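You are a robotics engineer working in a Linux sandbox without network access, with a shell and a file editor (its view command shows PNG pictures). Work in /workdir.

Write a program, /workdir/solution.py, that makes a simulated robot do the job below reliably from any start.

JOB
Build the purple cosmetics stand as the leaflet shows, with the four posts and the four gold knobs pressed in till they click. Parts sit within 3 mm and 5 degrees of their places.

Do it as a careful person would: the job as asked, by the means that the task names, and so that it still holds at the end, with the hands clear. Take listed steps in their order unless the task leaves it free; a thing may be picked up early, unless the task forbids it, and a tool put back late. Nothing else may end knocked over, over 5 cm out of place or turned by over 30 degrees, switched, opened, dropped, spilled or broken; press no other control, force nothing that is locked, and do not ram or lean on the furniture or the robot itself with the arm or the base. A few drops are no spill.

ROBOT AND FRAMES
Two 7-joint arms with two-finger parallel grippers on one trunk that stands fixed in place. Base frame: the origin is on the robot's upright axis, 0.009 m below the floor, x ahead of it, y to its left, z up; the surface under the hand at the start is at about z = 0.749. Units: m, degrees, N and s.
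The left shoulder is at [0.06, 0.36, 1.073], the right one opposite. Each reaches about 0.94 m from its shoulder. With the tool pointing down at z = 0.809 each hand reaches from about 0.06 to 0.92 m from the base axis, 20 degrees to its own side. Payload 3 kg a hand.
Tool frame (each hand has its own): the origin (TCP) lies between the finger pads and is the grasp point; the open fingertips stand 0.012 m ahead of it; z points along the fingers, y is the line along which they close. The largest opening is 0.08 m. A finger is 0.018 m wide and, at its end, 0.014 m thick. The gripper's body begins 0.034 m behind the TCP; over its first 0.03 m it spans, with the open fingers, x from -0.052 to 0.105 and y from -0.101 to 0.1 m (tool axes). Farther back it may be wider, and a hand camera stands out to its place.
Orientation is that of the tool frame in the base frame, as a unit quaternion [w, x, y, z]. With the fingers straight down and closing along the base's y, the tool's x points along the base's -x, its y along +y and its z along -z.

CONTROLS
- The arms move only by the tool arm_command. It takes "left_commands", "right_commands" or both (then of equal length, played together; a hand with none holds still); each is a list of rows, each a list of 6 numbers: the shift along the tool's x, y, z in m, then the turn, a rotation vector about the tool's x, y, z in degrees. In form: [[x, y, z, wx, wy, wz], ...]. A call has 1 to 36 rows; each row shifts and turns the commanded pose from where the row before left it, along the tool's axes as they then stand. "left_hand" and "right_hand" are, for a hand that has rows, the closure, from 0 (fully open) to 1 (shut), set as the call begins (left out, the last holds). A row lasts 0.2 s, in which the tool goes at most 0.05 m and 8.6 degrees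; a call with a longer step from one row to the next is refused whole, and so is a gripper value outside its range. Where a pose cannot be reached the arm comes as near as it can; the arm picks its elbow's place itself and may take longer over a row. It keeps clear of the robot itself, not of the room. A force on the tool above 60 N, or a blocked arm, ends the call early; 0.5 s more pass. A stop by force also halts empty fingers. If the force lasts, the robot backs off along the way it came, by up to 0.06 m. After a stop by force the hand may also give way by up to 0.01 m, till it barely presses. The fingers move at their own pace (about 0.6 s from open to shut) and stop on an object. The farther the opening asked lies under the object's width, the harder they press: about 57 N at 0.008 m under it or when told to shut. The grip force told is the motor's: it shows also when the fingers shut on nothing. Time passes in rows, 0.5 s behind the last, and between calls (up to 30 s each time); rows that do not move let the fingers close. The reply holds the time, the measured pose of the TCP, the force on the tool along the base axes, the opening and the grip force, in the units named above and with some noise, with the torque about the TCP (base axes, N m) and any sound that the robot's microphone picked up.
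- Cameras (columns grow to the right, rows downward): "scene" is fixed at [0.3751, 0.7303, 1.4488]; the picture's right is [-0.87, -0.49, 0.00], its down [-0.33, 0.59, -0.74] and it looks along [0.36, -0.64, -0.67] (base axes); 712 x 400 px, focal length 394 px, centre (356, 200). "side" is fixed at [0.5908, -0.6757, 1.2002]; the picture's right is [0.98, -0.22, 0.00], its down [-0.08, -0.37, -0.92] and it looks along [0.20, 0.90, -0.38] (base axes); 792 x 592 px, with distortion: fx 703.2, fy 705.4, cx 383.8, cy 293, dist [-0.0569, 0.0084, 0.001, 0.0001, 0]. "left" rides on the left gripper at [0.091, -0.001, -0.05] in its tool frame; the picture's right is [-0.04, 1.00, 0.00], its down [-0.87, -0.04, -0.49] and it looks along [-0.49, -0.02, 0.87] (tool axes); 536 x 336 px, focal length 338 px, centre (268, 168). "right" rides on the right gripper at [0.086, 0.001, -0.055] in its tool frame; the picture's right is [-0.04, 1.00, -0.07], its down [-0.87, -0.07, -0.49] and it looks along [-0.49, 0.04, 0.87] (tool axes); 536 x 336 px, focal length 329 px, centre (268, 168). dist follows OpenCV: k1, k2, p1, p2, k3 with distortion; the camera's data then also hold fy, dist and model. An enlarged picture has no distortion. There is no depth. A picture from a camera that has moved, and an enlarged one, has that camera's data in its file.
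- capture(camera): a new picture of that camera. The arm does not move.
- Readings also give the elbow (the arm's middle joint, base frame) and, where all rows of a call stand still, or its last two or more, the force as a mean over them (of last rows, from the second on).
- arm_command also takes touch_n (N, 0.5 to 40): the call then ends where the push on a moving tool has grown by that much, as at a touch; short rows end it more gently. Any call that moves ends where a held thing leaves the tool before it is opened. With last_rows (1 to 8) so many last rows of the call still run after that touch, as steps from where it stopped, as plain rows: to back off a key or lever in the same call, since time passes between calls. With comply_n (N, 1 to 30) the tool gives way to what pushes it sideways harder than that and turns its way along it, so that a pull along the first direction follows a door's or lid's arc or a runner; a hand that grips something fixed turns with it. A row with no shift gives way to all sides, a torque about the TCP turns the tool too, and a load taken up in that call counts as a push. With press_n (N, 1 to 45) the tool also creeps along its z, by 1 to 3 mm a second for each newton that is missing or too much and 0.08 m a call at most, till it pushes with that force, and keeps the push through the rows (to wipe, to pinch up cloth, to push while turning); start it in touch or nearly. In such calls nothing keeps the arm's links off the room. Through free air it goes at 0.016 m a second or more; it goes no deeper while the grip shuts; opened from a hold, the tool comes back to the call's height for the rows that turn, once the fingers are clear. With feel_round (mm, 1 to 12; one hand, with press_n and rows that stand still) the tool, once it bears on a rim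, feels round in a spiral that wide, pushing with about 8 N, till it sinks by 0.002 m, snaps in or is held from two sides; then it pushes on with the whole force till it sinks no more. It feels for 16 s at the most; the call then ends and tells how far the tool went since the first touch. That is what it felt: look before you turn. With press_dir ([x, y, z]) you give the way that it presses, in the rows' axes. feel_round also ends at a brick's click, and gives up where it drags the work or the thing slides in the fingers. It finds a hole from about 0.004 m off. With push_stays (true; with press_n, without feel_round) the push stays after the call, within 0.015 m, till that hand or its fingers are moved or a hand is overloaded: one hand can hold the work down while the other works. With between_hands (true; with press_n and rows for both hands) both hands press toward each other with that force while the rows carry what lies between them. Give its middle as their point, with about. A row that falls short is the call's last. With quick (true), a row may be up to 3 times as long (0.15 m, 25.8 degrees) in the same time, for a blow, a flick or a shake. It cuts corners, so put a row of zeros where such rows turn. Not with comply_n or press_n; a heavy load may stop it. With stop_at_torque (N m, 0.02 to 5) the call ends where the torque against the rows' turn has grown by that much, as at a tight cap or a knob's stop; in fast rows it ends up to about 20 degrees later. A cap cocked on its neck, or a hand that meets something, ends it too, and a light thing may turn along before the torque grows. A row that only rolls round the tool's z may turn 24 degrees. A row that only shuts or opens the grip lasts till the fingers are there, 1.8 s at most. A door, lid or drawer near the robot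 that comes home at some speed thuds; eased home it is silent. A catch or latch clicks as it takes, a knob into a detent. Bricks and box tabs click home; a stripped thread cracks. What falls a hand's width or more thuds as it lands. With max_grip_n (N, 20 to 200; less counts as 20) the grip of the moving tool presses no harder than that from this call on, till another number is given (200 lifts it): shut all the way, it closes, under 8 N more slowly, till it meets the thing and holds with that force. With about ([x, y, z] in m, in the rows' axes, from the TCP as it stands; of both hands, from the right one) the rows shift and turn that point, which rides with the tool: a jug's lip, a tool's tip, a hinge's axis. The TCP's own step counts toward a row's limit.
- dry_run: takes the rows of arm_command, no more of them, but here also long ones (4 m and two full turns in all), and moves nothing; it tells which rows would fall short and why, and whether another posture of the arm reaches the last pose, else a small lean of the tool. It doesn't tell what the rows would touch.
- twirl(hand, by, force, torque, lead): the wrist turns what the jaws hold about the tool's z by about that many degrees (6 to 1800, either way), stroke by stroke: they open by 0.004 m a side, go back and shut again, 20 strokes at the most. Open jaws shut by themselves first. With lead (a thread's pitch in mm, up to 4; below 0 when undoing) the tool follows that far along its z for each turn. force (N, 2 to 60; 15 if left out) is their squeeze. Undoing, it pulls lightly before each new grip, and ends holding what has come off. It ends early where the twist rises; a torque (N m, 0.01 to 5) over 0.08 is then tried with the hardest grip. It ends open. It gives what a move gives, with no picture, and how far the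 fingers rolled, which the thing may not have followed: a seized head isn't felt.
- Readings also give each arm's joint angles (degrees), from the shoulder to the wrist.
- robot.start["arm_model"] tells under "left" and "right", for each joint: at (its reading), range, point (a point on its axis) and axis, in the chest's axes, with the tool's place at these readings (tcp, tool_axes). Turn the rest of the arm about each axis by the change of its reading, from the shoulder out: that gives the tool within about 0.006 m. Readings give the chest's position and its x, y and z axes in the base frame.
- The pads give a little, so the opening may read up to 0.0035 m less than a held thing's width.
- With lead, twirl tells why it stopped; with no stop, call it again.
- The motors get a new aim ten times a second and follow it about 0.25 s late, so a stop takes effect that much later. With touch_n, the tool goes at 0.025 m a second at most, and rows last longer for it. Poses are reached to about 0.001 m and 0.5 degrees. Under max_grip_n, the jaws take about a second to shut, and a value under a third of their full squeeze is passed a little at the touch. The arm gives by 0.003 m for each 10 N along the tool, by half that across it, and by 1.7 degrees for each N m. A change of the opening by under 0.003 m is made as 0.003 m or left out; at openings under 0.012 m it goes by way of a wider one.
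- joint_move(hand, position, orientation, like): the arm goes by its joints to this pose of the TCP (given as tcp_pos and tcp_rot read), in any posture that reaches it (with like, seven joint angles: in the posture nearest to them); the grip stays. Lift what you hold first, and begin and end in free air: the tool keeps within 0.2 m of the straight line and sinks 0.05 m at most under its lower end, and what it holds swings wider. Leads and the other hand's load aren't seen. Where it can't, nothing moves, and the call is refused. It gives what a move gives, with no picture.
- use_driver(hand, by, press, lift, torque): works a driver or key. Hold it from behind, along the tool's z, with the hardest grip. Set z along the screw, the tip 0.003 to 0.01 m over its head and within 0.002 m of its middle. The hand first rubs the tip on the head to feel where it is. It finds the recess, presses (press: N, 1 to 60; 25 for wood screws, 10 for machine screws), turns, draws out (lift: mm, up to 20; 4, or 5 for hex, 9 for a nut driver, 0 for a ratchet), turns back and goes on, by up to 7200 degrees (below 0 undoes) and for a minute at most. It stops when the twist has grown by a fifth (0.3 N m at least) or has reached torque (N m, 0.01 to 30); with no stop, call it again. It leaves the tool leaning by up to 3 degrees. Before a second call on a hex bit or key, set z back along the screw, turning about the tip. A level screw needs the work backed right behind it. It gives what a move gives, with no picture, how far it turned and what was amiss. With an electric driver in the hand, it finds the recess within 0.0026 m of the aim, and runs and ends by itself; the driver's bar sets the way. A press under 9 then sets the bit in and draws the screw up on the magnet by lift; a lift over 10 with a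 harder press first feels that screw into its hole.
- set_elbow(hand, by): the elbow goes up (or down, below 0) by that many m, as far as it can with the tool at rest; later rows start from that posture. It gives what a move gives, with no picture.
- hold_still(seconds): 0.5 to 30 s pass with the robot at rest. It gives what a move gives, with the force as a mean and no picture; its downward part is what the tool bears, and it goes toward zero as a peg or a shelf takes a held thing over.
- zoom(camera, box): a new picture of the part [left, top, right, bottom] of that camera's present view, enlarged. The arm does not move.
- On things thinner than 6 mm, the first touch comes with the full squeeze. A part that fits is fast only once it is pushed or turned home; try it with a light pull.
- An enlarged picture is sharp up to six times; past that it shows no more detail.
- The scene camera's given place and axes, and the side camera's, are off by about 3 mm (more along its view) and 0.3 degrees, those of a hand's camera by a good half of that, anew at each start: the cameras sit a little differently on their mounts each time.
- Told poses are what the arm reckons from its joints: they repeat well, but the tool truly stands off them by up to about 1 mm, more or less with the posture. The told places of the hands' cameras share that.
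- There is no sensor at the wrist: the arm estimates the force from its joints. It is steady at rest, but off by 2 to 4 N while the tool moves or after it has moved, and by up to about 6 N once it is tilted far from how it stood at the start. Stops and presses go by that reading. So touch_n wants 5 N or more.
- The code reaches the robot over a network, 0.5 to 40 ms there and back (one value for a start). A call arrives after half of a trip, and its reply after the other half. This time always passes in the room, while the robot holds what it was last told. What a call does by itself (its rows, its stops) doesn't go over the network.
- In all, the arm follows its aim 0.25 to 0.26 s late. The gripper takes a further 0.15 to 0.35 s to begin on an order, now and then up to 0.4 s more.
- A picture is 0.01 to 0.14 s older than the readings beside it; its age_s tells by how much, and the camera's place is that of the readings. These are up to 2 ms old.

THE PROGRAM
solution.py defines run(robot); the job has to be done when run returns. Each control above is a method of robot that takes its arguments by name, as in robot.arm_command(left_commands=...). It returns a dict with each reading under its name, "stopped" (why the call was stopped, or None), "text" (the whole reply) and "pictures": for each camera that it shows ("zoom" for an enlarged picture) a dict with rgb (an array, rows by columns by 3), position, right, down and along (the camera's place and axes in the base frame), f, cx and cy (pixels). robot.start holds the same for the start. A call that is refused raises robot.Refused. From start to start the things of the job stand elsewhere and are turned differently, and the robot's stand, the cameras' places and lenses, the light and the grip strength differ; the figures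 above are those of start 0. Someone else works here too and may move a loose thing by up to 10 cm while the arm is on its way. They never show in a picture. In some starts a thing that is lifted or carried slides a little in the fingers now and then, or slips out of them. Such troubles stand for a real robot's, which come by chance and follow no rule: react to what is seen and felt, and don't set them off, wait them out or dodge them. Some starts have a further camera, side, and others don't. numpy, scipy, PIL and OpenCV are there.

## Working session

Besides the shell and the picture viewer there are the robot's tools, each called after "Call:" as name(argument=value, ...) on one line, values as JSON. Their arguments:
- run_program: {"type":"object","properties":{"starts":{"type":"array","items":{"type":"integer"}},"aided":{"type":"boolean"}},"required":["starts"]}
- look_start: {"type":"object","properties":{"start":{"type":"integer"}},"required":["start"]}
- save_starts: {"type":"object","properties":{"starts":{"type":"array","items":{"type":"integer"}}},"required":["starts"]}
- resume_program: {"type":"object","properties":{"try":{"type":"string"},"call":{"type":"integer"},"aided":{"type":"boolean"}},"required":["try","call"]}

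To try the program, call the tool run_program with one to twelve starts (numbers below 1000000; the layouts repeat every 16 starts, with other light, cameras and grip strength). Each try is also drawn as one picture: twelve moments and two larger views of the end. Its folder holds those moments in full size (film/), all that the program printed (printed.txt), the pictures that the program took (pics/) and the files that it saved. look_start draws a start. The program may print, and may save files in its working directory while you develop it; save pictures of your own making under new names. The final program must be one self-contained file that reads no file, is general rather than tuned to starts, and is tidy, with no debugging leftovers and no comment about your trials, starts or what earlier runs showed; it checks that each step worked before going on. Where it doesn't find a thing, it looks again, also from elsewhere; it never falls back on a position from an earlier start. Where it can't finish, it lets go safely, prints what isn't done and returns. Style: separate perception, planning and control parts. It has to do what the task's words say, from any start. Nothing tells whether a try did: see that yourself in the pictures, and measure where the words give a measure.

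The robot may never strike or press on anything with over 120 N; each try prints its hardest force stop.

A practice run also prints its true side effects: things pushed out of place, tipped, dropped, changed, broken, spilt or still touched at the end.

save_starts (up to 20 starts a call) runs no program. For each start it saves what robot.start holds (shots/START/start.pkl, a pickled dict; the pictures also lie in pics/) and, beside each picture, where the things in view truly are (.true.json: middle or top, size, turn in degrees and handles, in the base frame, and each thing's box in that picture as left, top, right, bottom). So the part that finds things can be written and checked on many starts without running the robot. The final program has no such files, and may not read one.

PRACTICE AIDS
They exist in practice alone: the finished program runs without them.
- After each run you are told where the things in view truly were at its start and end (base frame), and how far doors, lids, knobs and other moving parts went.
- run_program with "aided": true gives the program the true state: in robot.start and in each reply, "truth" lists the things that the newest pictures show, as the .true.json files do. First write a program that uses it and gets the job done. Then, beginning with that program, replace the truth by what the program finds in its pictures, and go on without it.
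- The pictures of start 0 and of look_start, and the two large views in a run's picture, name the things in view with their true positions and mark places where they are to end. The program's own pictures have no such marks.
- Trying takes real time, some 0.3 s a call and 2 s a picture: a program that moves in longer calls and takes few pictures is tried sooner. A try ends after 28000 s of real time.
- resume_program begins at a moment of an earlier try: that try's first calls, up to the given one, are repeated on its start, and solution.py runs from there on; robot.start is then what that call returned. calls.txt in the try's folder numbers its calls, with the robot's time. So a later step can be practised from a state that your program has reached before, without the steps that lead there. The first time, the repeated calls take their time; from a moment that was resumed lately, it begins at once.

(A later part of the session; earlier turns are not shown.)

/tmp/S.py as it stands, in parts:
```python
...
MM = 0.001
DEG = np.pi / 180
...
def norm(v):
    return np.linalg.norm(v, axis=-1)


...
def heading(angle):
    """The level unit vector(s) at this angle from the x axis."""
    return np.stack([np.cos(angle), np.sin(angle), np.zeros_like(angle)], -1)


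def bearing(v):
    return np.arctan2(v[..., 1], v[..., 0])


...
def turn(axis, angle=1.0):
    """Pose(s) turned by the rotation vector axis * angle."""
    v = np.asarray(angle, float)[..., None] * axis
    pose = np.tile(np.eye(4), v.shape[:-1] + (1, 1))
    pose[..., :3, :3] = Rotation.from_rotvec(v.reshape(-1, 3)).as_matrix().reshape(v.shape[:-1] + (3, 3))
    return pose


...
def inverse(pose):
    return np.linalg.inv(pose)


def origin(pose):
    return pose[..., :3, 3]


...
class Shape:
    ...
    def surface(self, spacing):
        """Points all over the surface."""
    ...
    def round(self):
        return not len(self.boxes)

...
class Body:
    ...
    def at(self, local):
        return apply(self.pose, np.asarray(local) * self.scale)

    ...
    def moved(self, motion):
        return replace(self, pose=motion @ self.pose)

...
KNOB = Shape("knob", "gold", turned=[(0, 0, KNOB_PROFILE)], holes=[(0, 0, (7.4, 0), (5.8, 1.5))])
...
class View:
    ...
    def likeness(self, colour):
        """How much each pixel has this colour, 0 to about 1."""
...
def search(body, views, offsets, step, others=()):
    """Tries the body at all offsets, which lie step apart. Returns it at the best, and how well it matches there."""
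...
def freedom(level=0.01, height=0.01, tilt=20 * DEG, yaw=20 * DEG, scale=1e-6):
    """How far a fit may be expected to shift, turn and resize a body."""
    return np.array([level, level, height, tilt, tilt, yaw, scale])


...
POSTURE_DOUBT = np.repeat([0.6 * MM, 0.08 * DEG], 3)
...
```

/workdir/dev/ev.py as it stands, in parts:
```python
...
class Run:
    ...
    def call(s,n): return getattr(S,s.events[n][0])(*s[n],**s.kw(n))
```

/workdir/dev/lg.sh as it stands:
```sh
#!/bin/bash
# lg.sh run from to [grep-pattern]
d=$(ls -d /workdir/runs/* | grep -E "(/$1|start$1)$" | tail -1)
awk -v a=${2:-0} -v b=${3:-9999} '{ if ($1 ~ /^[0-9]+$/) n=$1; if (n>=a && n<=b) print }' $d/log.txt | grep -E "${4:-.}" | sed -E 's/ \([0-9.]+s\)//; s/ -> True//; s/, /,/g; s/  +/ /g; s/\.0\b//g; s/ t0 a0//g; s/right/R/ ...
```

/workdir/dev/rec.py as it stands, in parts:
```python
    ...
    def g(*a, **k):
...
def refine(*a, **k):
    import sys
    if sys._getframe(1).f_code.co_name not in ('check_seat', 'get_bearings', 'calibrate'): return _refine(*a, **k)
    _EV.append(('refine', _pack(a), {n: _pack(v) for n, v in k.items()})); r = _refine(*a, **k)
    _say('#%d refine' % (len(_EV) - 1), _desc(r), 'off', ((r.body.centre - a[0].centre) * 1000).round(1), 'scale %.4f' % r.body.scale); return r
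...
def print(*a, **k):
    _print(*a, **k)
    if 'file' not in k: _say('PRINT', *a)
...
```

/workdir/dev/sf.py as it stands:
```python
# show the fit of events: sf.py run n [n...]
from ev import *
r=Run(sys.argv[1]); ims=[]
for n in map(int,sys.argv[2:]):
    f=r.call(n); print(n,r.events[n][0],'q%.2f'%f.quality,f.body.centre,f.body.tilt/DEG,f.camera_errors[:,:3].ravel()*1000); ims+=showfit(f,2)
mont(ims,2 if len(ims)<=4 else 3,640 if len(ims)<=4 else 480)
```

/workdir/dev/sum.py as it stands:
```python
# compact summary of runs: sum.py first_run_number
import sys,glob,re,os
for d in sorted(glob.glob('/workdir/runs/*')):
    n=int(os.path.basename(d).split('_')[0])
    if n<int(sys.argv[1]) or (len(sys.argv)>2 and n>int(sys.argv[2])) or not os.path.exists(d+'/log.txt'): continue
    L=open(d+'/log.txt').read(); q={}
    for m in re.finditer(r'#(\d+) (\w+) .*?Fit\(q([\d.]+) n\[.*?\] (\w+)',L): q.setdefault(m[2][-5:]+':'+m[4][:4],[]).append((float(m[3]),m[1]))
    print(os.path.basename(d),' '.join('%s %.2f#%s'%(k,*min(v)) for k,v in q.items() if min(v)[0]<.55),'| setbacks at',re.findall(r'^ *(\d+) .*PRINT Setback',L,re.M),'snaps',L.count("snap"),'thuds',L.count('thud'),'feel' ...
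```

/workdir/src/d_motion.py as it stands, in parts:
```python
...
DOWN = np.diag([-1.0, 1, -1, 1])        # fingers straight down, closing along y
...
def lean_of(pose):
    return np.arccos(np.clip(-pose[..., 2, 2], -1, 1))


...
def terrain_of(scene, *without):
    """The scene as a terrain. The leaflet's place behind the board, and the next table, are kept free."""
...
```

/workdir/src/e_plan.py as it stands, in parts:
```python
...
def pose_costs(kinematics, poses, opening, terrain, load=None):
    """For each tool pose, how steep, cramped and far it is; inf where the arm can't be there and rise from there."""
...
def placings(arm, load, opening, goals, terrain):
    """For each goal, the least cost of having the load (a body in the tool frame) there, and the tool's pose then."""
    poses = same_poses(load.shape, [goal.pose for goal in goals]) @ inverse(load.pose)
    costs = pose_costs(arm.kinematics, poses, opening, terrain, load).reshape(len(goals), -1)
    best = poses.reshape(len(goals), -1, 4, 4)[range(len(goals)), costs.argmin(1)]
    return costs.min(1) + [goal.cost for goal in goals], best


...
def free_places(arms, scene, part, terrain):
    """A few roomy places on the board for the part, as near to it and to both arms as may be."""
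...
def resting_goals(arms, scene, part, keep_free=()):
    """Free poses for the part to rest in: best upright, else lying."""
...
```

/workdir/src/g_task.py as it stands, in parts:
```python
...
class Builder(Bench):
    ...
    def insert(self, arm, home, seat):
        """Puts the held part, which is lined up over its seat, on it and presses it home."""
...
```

```bash
cd /workdir; python dev/sum.py 23; W=190 dev/lg.sh 023_start1 0 100000 'Setback|fetch|plan_rel|inspect' | head -30 | tail -22
```

```text
023_start0  | setbacks at ['323'] snaps 8 thuds 0 feel 2 tip 0 setdown 3 cpu ['126']
023_start1 osely:knob 0.23#114 track:bott 0.54#54 | setbacks at ['217', '368', '458', '471', '483', '490', '497', '504', '511', '518', '525', '533', '539', '546', '552', '558', '565'] snaps 7 thuds 0 feel 0 tip 2 setdown 1 cpu ['473']
023_start3  | setbacks at [] snaps 8 thuds 0 feel 1 tip 2 setdown 3 cpu ['108']
023_start4 osely:knob 0.27#83 track:bott 0.53#56 _hand:knob 0.26#75 | setbacks at ['331', '348', '366', '392', '415', '439', '457', '474', '492', '518', '534', '551', '568', '590', '607', '607'] snaps 5 thuds 0 feel 0 tip 0 setdown 1 cpu ['182']
 208 397.4 fetch Transfer(c0.05 L top shelf@[736.7,257.2,780.7] t0 a26.9 hold[0,0,23] pitch0 op20 grasp P[736.7,257.2,787.3] l0 y-63.1 goal [727,2,890] seat 4)
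 217 412.3 PRINT Setback: the top shelf slipped out of the L hand.
 228 433.8 fetch Transfer(c0.05 L top shelf@[736.1,256.8,780.7] t0 a26.7 hold[0,0,23] pitch0 op20 grasp P[736.1,256.8,787.3] l0 y-63.3 goal [727,2,890] seat 4)
 269 525.6 fetch Transfer(c0.32 R knob@[624.7,-213.7,776.6] hold[0,0,16] pitch15 op39 grasp P[624.7,-213.7,780.3] l15 y135 goal [638,70,923] seat 8)
 296 573.7 fetch Transfer(c1.25 R knob@[602.4,112.6,776.6] hold[0,0,18] pitch30 op39 grasp P[602.4,112.6,782.3] l30 y-7.5 goal [818,-65,923] seat 6)
 358 676.1 #78 plan_relay knob@[925.9,-259.1,761.4] t89 a-106.4 -> Transfer(c10.64 R knob@[925.9,-259.1,761.4] t89 a-106.4 hold[13,16,12.3] pitch90 op41 grasp P[926.5,-259,782] l37.5 y164.4 
 358 676.1 fetch Transfer(c10.64 R knob@[925.9,-259.1,761.4] t89 a-106.4 hold[13,16,12.3] pitch90 op41 grasp P[926.5,-259,782] l37.5 y164.4 goal [692,-176,776] seat None)
 368 725.7 PRINT Setback: the R hand did not get hold of the knob.
 381 759.9 inspect knob@[929.4,-248.1,767.7] t0 a65
 387 772.3 #86 plan_relay knob@[928.1,-251,763] t150.7 a-107.6 -> None
 387 772.3 #88 plan_relay knob@[783.7,-287,763] t179.9 a-156.4 -> Transfer(c8.46 R knob@[783.7,-287,763] t179.9 a-156.4 hold[6,0,3] pitch150 op39 grasp P[782.3,-292.8,772.3] l29.9 y76.1 goal
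 387 772.3 fetch Transfer(c8.46 R knob@[783.7,-287,763] t179.9 a-156.4 hold[6,0,3] pitch150 op39 grasp P[782.3,-292.8,772.3] l29.9 y76.1 goal [642,-247,776] seat None)
 422 886.1 inspect knob@[634.1,-239.3,779.3] t0 a139.6
 426 899.6 fetch Transfer(c1.76 R knob@[635.2,-236.5,776.2] t89.8 a119.8 hold[-6,0,16] pitch60 op39 grasp P[633.4,-233.3,782.2] l29.8 y119.8 goal [627,-45,923] seat 5)
 458 951.6 #105 plan_relay knob@[928.1,-251,763] t150.7 a-107.6 -> None
 458 951.6 PRINT Setback: no hand can take a knob as it lies.
 471 1000.5 #110 plan_relay knob@[928.1,-251,763] t150.7 a-107.6 -> None
 471 1000.5 PRINT Setback: no hand can take a knob as it lies.
 479 1035.1 inspect knob@[689.7,-38.4,760.9] t0 a110.8
 483 1050.7 #116 plan_relay knob@[928.1,-251,763] t150.7 a-107.6 -> None
 483 1050.7 PRINT Setback: no hand can take a knob as it lies.
 490 1085 #121 plan_relay knob@[928.1,-251,763] t150.7 a-107.6 -> None
```

```bash
cd /workdir && W=210 dev/lg.sh 023_start4 0 100000 'Setback|fetch|put_aside|let_go' | head -16 | tail -8;  W=210 dev/lg.sh 023_start0 0 100000 'Setback|fetch|put_aside|let_go|press_home'
```

```text
 331 628.8 put_aside R
 331 628.8 PRINT Setback: there is nowhere to put the knob.
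 348 671.6 put_aside R
 348 671.6 PRINT Setback: there is nowhere to put the knob.
 366 715 put_aside R
 366 715 PRINT Setback: there is nowhere to put the knob.
 392 775.8 put_aside R
 392 775.8 PRINT Setback: there is nowhere to put the knob.
 64 150.9 fetch Transfer(c1.02 R knob@[604.1,97.8,773.5] hold[0,0,16] pitch0 op37 grasp P[604.1,97.8,778.1] l0 y82.5 goal [676,-110,762] seat None)
 115 248.7 fetch Transfer(c1.22 L knob@[662.5,-13,773.5] hold[0,0,16] pitch0 op37 grasp P[662.5,-13,778.1] l0 y-15 goal [662,-54,762] seat None)
 173 373.8 fetch Transfer(c5.00 L bottom shelf@[747.5,86,777.3] t0 a97.7 hold[0,0,23] pitch0 op20 grasp P[747.5,86,785.1] l0 y7.7 goal [667,116,762] seat None)
 217 459 fetch Transfer(c0.09 R post@[784.3,-103.3,832.7] hold[0,0,117.2] pitch0 op27 grasp P[784.3,-103.3,879.3] l0 y60 goal [629,20,777] seat 1)
 243 504.2 fetch Transfer(c0.14 L post@[766.6,-36.8,832.7] hold[0,0,117.2] pitch15 op27 grasp P[766.6,-36.8,879.3] l15 y-45 goal [733,35,777] seat 2)
 275 560.9 fetch Transfer(c0.92 R post@[855.6,-89.3,832.7] hold[0,0,117.2] pitch30 op27 grasp P[855.6,-89.3,879.3] l30 y67.5 goal [604,197,777] seat 0)
 314 631.3 fetch Transfer(c0.76 R post@[842.7,-50,832.7] hold[0,0,117.2] pitch30 op27 grasp P[842.7,-50,879.3] l30 y52.5 goal [710,211,777] seat 3)
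 323 650.7 PRINT Setback: the R hand did not get hold of the post.
 336 677 fetch Transfer(c0.75 R post@[843.4,-49.9,832.7] hold[0,0,117.2] pitch30 op27 grasp P[843.4,-49.9,879.3] l30 y52.5 goal [711,212,777] seat 3)
 379 759.1 fetch Transfer(c0.41 L top shelf@[662.4,362.5,776.6] t5.9 a146.2 hold[0,0,23] pitch0 op20 grasp P[662.3,363.3,784.3] l5.9 y-124.1 goal [670,115,879] seat 4)
 418 825.9 fetch Transfer(c0.20 R knob@[675.7,-108.3,773.5] hold[0,0,16] pitch0 op37 grasp P[675.7,-108.3,778.1] l0 y67.5 goal [631,21,909] seat 6)
 459 897.1 fetch Transfer(c0.28 R knob@[662,-55.2,773.5] hold[0,0,16] pitch15 op37 grasp P[662,-55.2,778.1] l15 y112.5 goal [605,197,909] seat 5)
 496 960.9 fetch Transfer(c0.41 R knob@[774.6,-159.8,773.5] hold[0,0,16] pitch15 op37 grasp P[774.6,-159.8,778.1] l15 y82.5 goal [734,35,909] seat 7)
 534 1015.5 fetch Transfer(c2.99 R knob@[897.7,-188.3,760.2] hold[3,0,18] pitch45 op37 grasp P[896.2,-190.9,766.7] l45 y-120 goal [713,211,909] seat 8)
```

```bash
cd /workdir && echo 0; W=190 dev/lg.sh 023_start0 314 323; echo 1; W=190 dev/lg.sh 023_start1 359 368;  W=190 dev/lg.sh 023_start1 390 415 'fit_in|lower|\. arm|set_down'; echo 4; W=210 dev/lg.sh 023_start4 305 348
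```

```text
0
 314 631.3 #61 track bottom shelf@[668.3,115.6,777.3] t0 a98.1 -> Fit(q0.78 n[0,218,203] bottom shelf@[669.1,115.5,777.4] t0 a97.8)
 314 631.3 #62 refine Fit(q0.82 n[244,192,190] post@[603.5,197.7,848.7] t0.1 a164.4) off [-0.7 0.7 0.7] scale 0.9548
 314 631.3 #63 plan_transfer post@[842.7,-50,832.7] -> Transfer(c0.76 R post@[842.7,-50,832.7] hold[0,0,117.2] pitch30 op27 grasp P[842.7,-50,879.3] l30 y52.5 goal [710,211,777] seat 3)
 314 631.3 fetch Transfer(c0.76 R post@[842.7,-50,832.7] hold[0,0,117.2] pitch30 op27 grasp P[842.7,-50,879.3] l30 y52.5 goal [710,211,777] seat 3)
 317 639.7 . set_elbow R [0.8242,-0.0739,0.943] F [1.2,-1.3,0.6] w 0.0264 0 [25.6,46.6,-9.3,75.8,37.9,37.6,-58.1] OOR
 317 639.7 travel R P[824.4,-73.8,931.2] l30 y52.5
 318 639.7 #64 track post@[842.7,-50,832.7] -> Fit(q0.81 n[227] post@[843.4,-49.1,832.7] t0 a94.6)
 319 641.5 travel R P[843.4,-49.1,879.3] l30 y52.5
 320 646.7 lower R P[843.4,-49.1,879.3] l30 y52.5 -> -0.0007
 321 648.6 . arm_command R [0.8435,-0.0496,0.8785] F [2.75,-1.73,1.16] w 0.0159 16.6 
 322 649.8 . arm_command R [0.8435,-0.0496,0.8785] F [2.76,-1.75,1.2] w 0.0153 54.4 
 323 650.7 PRINT Setback: the R hand did not get hold of the post.
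1
 360 713.8 travel R P[891.7,-247.9,829.6] l37.5 y164.4
 361 713.8 #80 track knob@[925.9,-259.1,761.4] t89 a-106.4 -> Fit(q0.66 n[265] knob@[925.8,-258.9,761.4] t89 a-105.9)
 362 715.6 travel R P[926.5,-258.7,782] l37.5 y164.9
 365 720.9 lower R P[926.5,-258.7,782] l37.5 y164.9 -> 0.0003
 366 722.2 . arm_command R [0.9275,-0.2591,0.7894] F [2.35,-0.82,3.09] w 0.0057 20.6 
 367 723.3 . arm_command R [0.9275,-0.259,0.7894] F [2.2,-1.12,5.4] w 0.0057 21.3 
 368 725.7 PRINT Setback: the R hand did not get hold of the knob.
 394 819.1 lower R P[782.6,-292.4,772.3] l29.9 y76.1 -> -0.0004
 395 820.2 . arm_command R [0.7828,-0.293,0.772] F [1.92,0.57,-1.48] w 0.0216 20.5 
 396 821.4 . arm_command R [0.7828,-0.293,0.772] F [1.96,0.61,-1.33] w 0.0216 20.8 
 401 837.8 #91 fit_in_hand knob@[637.3,-236.3,944.1] t89.9 a120 P[641.4,-244.3,950.3] l60.1 y-59.6 -> Fit(q0.72 n[104,172] knob@[636.6,-236.5,943.6] t89.9 a120.2)
 404 847.9 lower R P[640.7,-243.8,795.3] l60.1 y-59.9 -> -0.0002
 407 849.9 #92 fit_in_hand knob@[636.3,-236.3,788.4] t89.8 a119.8 P[641.2,-244.1,795] l60.2 y-60.1 -> Fit(q0.74 n[103,156] knob@[636.3,-235.9,788.4] t90.1 a119.6)
 407 849.9 set_down R P[641,-244.2,782.2] l60.3 y-59.7
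 409 852.6 lower R P[641,-244.2,781.2] l60.3 y-59.7 -> 0.0011
4
 306 585.6 lower R P[662.4,-53,922.2] l0.1 y71.3 -> 0.0012
 306 585.6 press R 50 0.9162
 307 586.8 . arm_command R [0.6624,-0.0534,0.9233] F [-0.3,1.98,8.76] w 0.0202 28.1 
 308 587.9 . arm_command R [0.6625,-0.0534,0.9232] F [-1.22,1.68,13.57] w 0.0202 28.4 
 309 589 . arm_command R [0.6622,-0.0533,0.9221] F [-3.28,-0.06,18.02] w 0.0202 28.5 {'heard': 'snap'}
 310 590.1 . arm_command R [0.6621,-0.0533,0.9222] F [1.6,2.4,3.9] w 0.0202 28.4 
 310 590.1 
 312 592.8 check_seat R 8
 314 592.8 #66 track top shelf@[683.1,48,891.3] t0 a-70.7 -> Fit(q0.84 n[164,75] top shelf@[683.2,47.3,891.3] t0 a-70.7)
 314 592.8 #67 refine Fit(q0.77 n[199,169] knob@[662.4,-52.9,917.5] t0.1 a100.2) off [-0.3 0.5 -0.2] scale 0.9422
 314 592.8 #68 plan_transfer knob@[673.7,-234.3,759.4] -> Transfer(c0.35 R knob@[673.7,-234.3,759.4] hold[0,0,16] pitch0 op37 grasp P[673.7,-234.3,764.1] l0 y60 goal [604,113,906] seat 7)
 314 592.8 fetch Transfer(c0.35 R knob@[673.7,-234.3,759.4] hold[0,0,16] pitch0 op37 grasp P[673.7,-234.3,764.1] l0 y60 goal [604,113,906] seat 7)
 316 597.5 travel R P[673.7,-234.3,824.1] l0 y60
 317 597.5 #69 track knob@[673.7,-234.3,759.4] -> Fit(q0.83 n[227] knob@[673.7,-234.7,759.4] t0 a-96.5)
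 319 600.1 . set_elbow R [0.674,-0.2339,0.8073] F [1.6,2.5,0.5] w 0.0371 0 [26.3,36.9,-15,108.8,14.8,36.4,-57.4] OOR
 319 600.1 travel R P[673.7,-234.7,764.1] l0 y60
 323 606.7 lower R P[673.7,-234.7,764.1] l0 y60 -> 0.0001
 324 608.7 . arm_command R [0.6733,-0.2349,0.7641] F [0.88,2.91,2.05] w 0.0202 17.7 
 325 609.9 . arm_command R [0.6733,-0.2349,0.7641] F [1.01,3.14,2.37] w 0.0202 28.1 
 326 611.2 deliver R
 327 617.8 travel L P[479.9,440,1123] l0 y-0
 328 622.3 travel R P[604.5,113.3,922.4] l0 y86.8
 328 622.3 travel R P[604.5,113.3,922.4] l0 y86.8
 328 622.3 line_up R
 330 628.8 travel L P[635.1,331.9,1141] l27.7 y-105.9
 331 628.8 #70 track top shelf@[683.2,47.3,891.3] t0 a-70.7 -> Fit(q0.86 n[234,135] top shelf@[683.2,48.2,891.3] t0 a-70.8)
 331 628.8 #71 fit_in_hand knob@[604.2,112.2,959.5] t0.2 a-1.5 P[604,112.1,964.5] l0.2 y86.9 -> Fit(q0.34 n[149,51] knob@[602.8,105.1,954.9] t0.2 a-53.1)
 331 628.8 put_aside R
 331 628.8 PRINT Setback: there is nowhere to put the knob.
 332 630.7 survey 
 333 635.7 travel R P[543.2,77.1,1244.6] l1.6 y3.6
 336 641.9 travel L P[547.4,444,1092.5] l13.7 y-45.4
 339 648 . set_elbow L [0.3547,0.0623,1.0963] F [0.6,1.2,0.6] w 0.0796 0.1 [34.3,-33.2,16.7,151.9,-18.4,44.7,56.2] OOR
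 339 648 travel L P[354.1,62.4,1097.4] l27.7 y-5.9
 341 653.2 travel R P[647.6,-361.5,1092.9] l12.4 y63.7
 342 653.2 #72 find_stand -> Scene(bottom shelf@[682.2,48.7,776.3] t0 a-70.7 seated[0,1,2,3,4,8] home[0,1,2,3,4,8]
 )
 342 653.2 #73 likely_knobs board@[743,74.5,754.7] t0 a-84.9 -> [871,-253,759] [561,180,759] [994,-143,775] [906,259,776]
 342 653.2 deliver R
 344 660.4 . set_elbow L [0.4789,0.4403,1.1225] F [-0.4,-1,0.6] w 0.0796 0.1 [15.1,-25.3,-23,134.8,-10.1,69,-2] OOR
 344 660.4 travel L P[479.9,440,1123] l0 y-0
 345 665.1 travel R P[603.4,114.6,922.4] l0 y86.8
 345 665.1 travel R P[603.4,114.6,922.4] l0 y86.8
 345 665.1 line_up R
 347 671.6 travel L P[634,333.2,1141.2] l27.7 y-105.9
 348 671.6 #74 track top shelf@[682.2,48.7,891.3] t0 a-70.7 -> Fit(q0.86 n[224,138] top shelf@[683.2,48.6,891.4] t0 a-70.8)
 348 671.6 #75 fit_in_hand knob@[604.8,115.4,959.9] t0.5 a-150.8 P[604.7,115.3,965.1] l0.5 y86.4 -> Fit(q0.26 n[158,55] knob@[603.5,107.9,955.4] t0.5 a-138)
 348 671.6 put_aside R
 348 671.6 PRINT Setback: there is nowhere to put the knob.
```

```bash
cd /workdir && cat > dev/grips.py <<'E'
import sys,re,glob
for d in sys.argv[1:]:
    L=open(glob.glob(f'/workdir/runs/{d}/log.txt')[0]).read().split('\n'); out=[]
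    for i,l in enumerate(L):
        if ' lower ' in l and i+2<len(L) and '. arm_command' in L[i+1] and '. arm_command' in L[i+2] and 'stopped' not in L[i+1]:
            out.append('%s:'%L[i+1].split()[0]+'>'.join('%.1f/%.0f'%(float(m[1])*1000,float(m[2])) for m in [re.search(r' w ([\d.-]+) ([\d.-]+)',x) for x in L[i+1:i+3]])+'(%.1fs)'%(float(L[i+1].split()[1])-float(l.split()[1])))
    print(d,' '.join(out))
E
python dev/grips.py 023_start0 023_start1 023_start3 023_start4 022_start12 022_start1; sed -n '324,326p' runs/023_start4/calls.txt | cut -c1-300; cd dev; python sf.py 023_start4 71 75
```

```text
023_start0 73:20.4/16>19.8/53(2.2s) 128:20.4/17>19.8/56(2.2s) 187:3.9/24>3.9/57(1.7s) 226:10.5/23>10.5/54(1.9s) 254:10.5/26>10.5/54(2.1s) 284:10.5/32>10.5/55(1.7s) 321:15.9/17>15.3/54(1.9s) 346:10.5/21>10.2/55(1.9s) 391:3.6/23>3.3/57(2.2s) 428:20.7/16>20.1/54(2.4s) 468:20.4/17>19.8/54(2.1s) 505:20.4/16>19.8/54(2.2s) 541:20.4/17>20.1/54(2.2s)
023_start1 59:11.2/21>11.2/21(1.1s) 89:11.2/21>11.2/21(1.1s) 122:11.2/21>11.2/21(1.1s) 157:11.3/21>11.3/21(1.1s) 215:4.1/21>4.1/20(1.1s) 237:4.1/20>4.1/21(1.1s) 276:21.6/21>21.6/21(1.1s) 312:21.6/21>21.6/21(1.1s) 366:5.7/21>5.7/21(1.3s) 395:21.6/20>21.6/21(1.1s) 435:21.7/21>21.7/21(1.1s)
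023_start3 65:22.0/16>21.3/51(2.1s) 109:22.0/16>21.3/54(2.2s) 158:4.2/21>4.2/54(2.6s) 196:11.2/17>11.2/53(2.1s) 230:11.2/25>11.2/54(2.1s) 267:11.2/17>11.2/54(2.1s) 303:11.2/26>11.2/54(2.1s) 365:4.2/22>4.2/54(2.5s) 403:21.7/17>21.3/53(2.2s) 451:22.0/16>21.7/54(2.9s) 490:22.0/16>21.3/53(2.3s) 527:22.0/16>21.3/54(2.1s)
023_start4 68:3.6/18>3.2/29(2.0s) 104:10.1/18>10.1/29(1.6s) 137:10.4/16>10.4/28(1.5s) 179:10.4/16>10.4/28(1.9s) 216:10.1/16>10.1/28(1.7s) 258:3.6/18>3.2/29(2.1s) 292:20.2/18>20.2/28(2.1s) 324:20.2/18>20.2/28(2.0s)
022_start12 59:11.2/27>11.2/56(1.9s) 91:11.2/18>11.2/57(2.1s) 120:11.2/16>11.2/56(2.1s) 146:11.0/27>11.0/56(1.9s) 179:4.0/23>4.0/56(2.6s) 217:21.7/17>21.0/53(2.2s) 266:21.7/16>21.3/55(2.1s) 315:21.7/16>21.3/55(2.1s) 347:22.0/16>21.5/55(2.1s)
022_start1 60:11.2/22>11.2/21(1.2s) 94:11.3/21>11.3/22(1.1s) 128:11.2/21>11.2/20(1.1s) 158:11.1/21>11.1/21(1.1s) 192:11.3/21>11.3/21(1.1s) 257:4.1/21>4.1/21(0.9s) 294:21.6/21>21.6/21(1.1s) 340:21.7/21>21.7/22(1.1s) 374:21.3/21>21.3/21(1.1s) 405:21.6/21>21.6/21(1.1s) 451:21.6/21>21.6/21(1.2s) 490:21.6/21>21.6/21(1.2s)
324 608.7 s arm_command
325 609.9 s arm_command
326 611.2 s arm_command
71 fit_in_hand q0.34 [0.6028 0.1051 0.9549] 0.18651087335521876 [0.0013 0.0009 0.0013 0.0017 0.0013 0.0011]
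75 fit_in_hand q0.26 [0.6035 0.1079 0.9554] 0.5377512289170365 [ 0.0062  0.0008 -0.0001  0.0065 -0.0002  0.0004]
```

View /tmp/m.png

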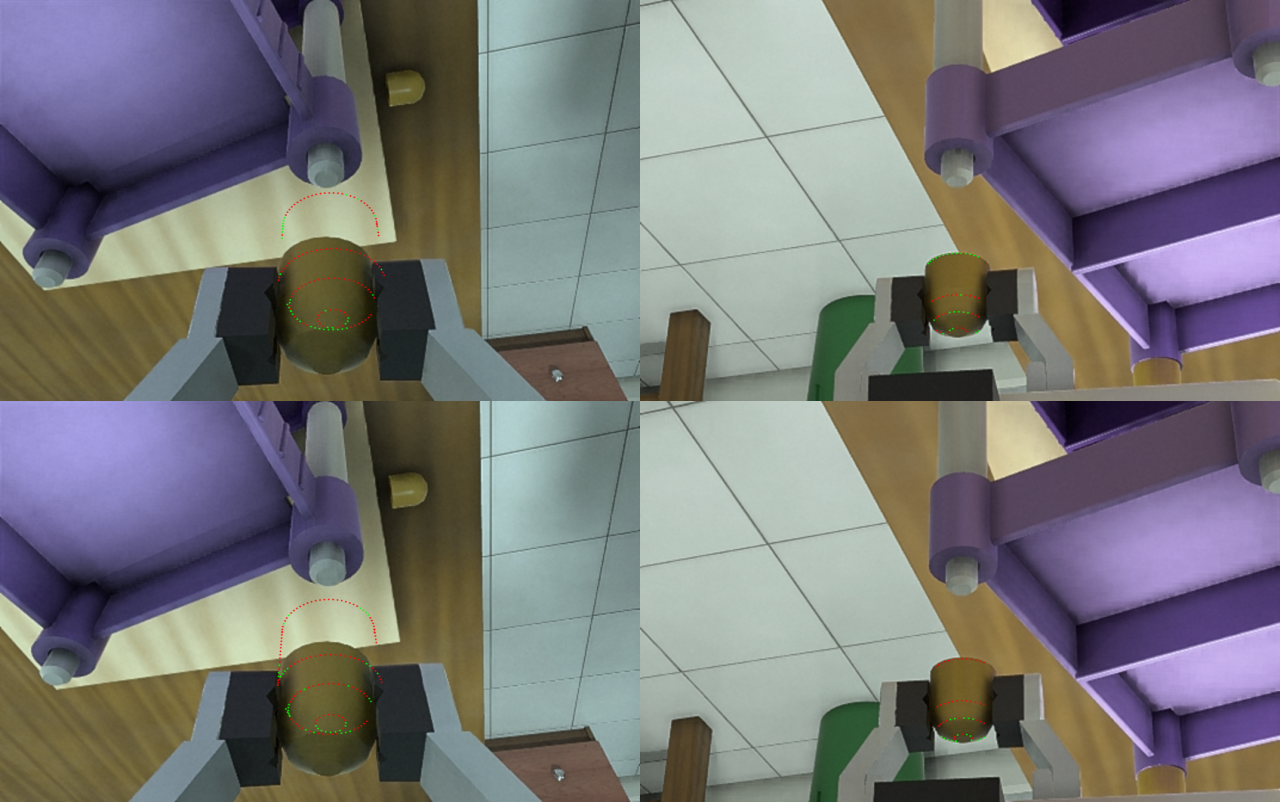

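```bash
cd /workdir/dev && cat > /tmp/t.py <<'E'
import sys; sys.path.insert(0,'/workdir/dev')
from ev import *
r=Run('023_start4')
for n in (71,75):
    part,tool,views,others=r[n]
    f=refine(part,views,freedom(tilt=1.5*DEG),0.003,others,doubt=POSTURE_DOUBT/4); print(f.quality,f.body.centre-part.centre)
cv2.imwrite('/tmp/m.png',np.hstack([cv2.resize((np.clip(v.likeness('gold'),0,1)*255).astype(np.uint8),(500,313)) for v in views]))
arms,scene,_,_=r[68]; scene=r.call(72)
G=resting_goals(arms,scene,part); print(len(G),[origin(g.pose).round(3).tolist() for g in G[::13]])
load=part.moved(inverse(tool)); print(load.pose)
print(placings(arms[1],load,.037,G,terrain_of(scene))[0] if G else free_places(arms,scene,part,terrain_of(scene)))
E
python /tmp/t.py; cat > /tmp/t4.py <<'E'
import sys; sys.path.insert(0,'/workdir/dev')
from ev import *
for run,n in (('023_start1',78),('023_start1',105)):
    r=Run(run); arms,scene,part,goals=r[n]
    terrain=terrain_of(scene,part); K=arms[1].kinematics; rng=np.random.default_rng(0); N=60000
    lean=heading(rng.uniform(-50,60,N)*DEG-np.pi/2)*rng.uniform(28,56,(N,1))*DEG
    P=turn(lean)@turn(Z,rng.uniform(0,2*np.pi,N))@DOWN
    pts=part.at(KNOB.surface(1.3*MM))-part.centre
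    res=[]
    y=P[:,:3,1]; d=y@pts.T; a=pts[d.argmax(1)]; b=pts[d.argmin(1)]; w=d.max(1)-d.min(1); del d
    ang=np.arccos(w/norm(a-b))/DEG
    off=np.column_stack([rng.uniform(-8,8,N),np.zeros(N),rng.uniform(2,11,N)])*MM
    P[:,:3,3]=part.centre+(a+b)/2-np.einsum('nij,nj->ni',P[:,:3,:3],off)
    loc=[np.einsum('nji,nj->ni',P[:,:3,:3],part.centre+q-P[:,:3,3]) for q in (a,b)]
    margin=np.min([np.minimum(.009-abs(q[:,0]),.012-q[:,2]) for q in loc],0)
    ok=(margin>1*MM)&(ang<25)
    P,margin,ang,w=P[ok],margin[ok],ang[ok],w[ok]
    c=np.concatenate([pose_costs(K,P[i:i+2000],.035,terrain) for i in range(0,len(P),2000)])
    print(ok.sum(),np.isfinite(c).sum())
    for k in np.argsort(c-margin*300)[:8]:
        if np.isfinite(c[k]): print('c%.2f m%.1f ang%.0f w%.1f lean%.0f dir%.0f phi%.0f ytilt%.0f'%(c[k],margin[k]*1000,ang[k],w[k]*1000,lean_of(P[k])/DEG,bearing(P[k][:3,2])/DEG,np.arcsin(P[k][:3,1]@part.axis)/DEG,np.arcsin(P[k][2,1])/DEG))
E
python /tmp/t4.py
```

```text
0.6482213745119958 [0.0004 0.0008 0.0001]
0.666243735370164 [ 0.      0.0004 -0.0001]
78 [[0.63, 0.264, 0.761], [0.636, 0.204, 0.761], [0.69, 0.27, 0.761], [0.75, 0.274, 0.761], [0.82, 0.138, 0.761], [0.666, -0.132, 0.761]]
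[[-0.5012 -0.8653  0.     -0.0001]
 [-0.8653  0.5012  0.     -0.0001]
 [-0.     -0.     -1.      0.0165]
 [ 0.      0.      0.      1.    ]]
[inf inf inf inf inf inf inf inf inf inf inf inf inf inf inf inf inf inf inf inf inf inf inf inf inf inf inf inf inf inf inf inf inf inf inf inf inf inf inf inf inf inf inf inf inf inf inf inf inf
 inf inf inf inf inf inf inf inf inf inf inf inf inf inf inf inf inf inf inf inf inf inf inf inf inf inf inf inf inf]
31979 5
c1.18 m1.7 ang9 w28.2 lean37 dir-11 phi68 ytilt-15
c1.07 m1.1 ang5 w28.4 lean36 dir-6 phi65 ytilt-18
c1.30 m1.1 ang7 w28.3 lean35 dir4 phi67 ytilt-20
c1.68 m2.0 ang15 w27.6 lean31 dir-1 phi74 ytilt-13
c2.85 m1.2 ang9 w28.2 lean40 dir-21 phi68 ytilt-11
31338 2
c1.07 m1.1 ang1 w29.4 lean36 dir-6 phi46 ytilt-18
c1.15 m1.2 ang3 w29.4 lean35 dir13 phi45 ytilt-16
```

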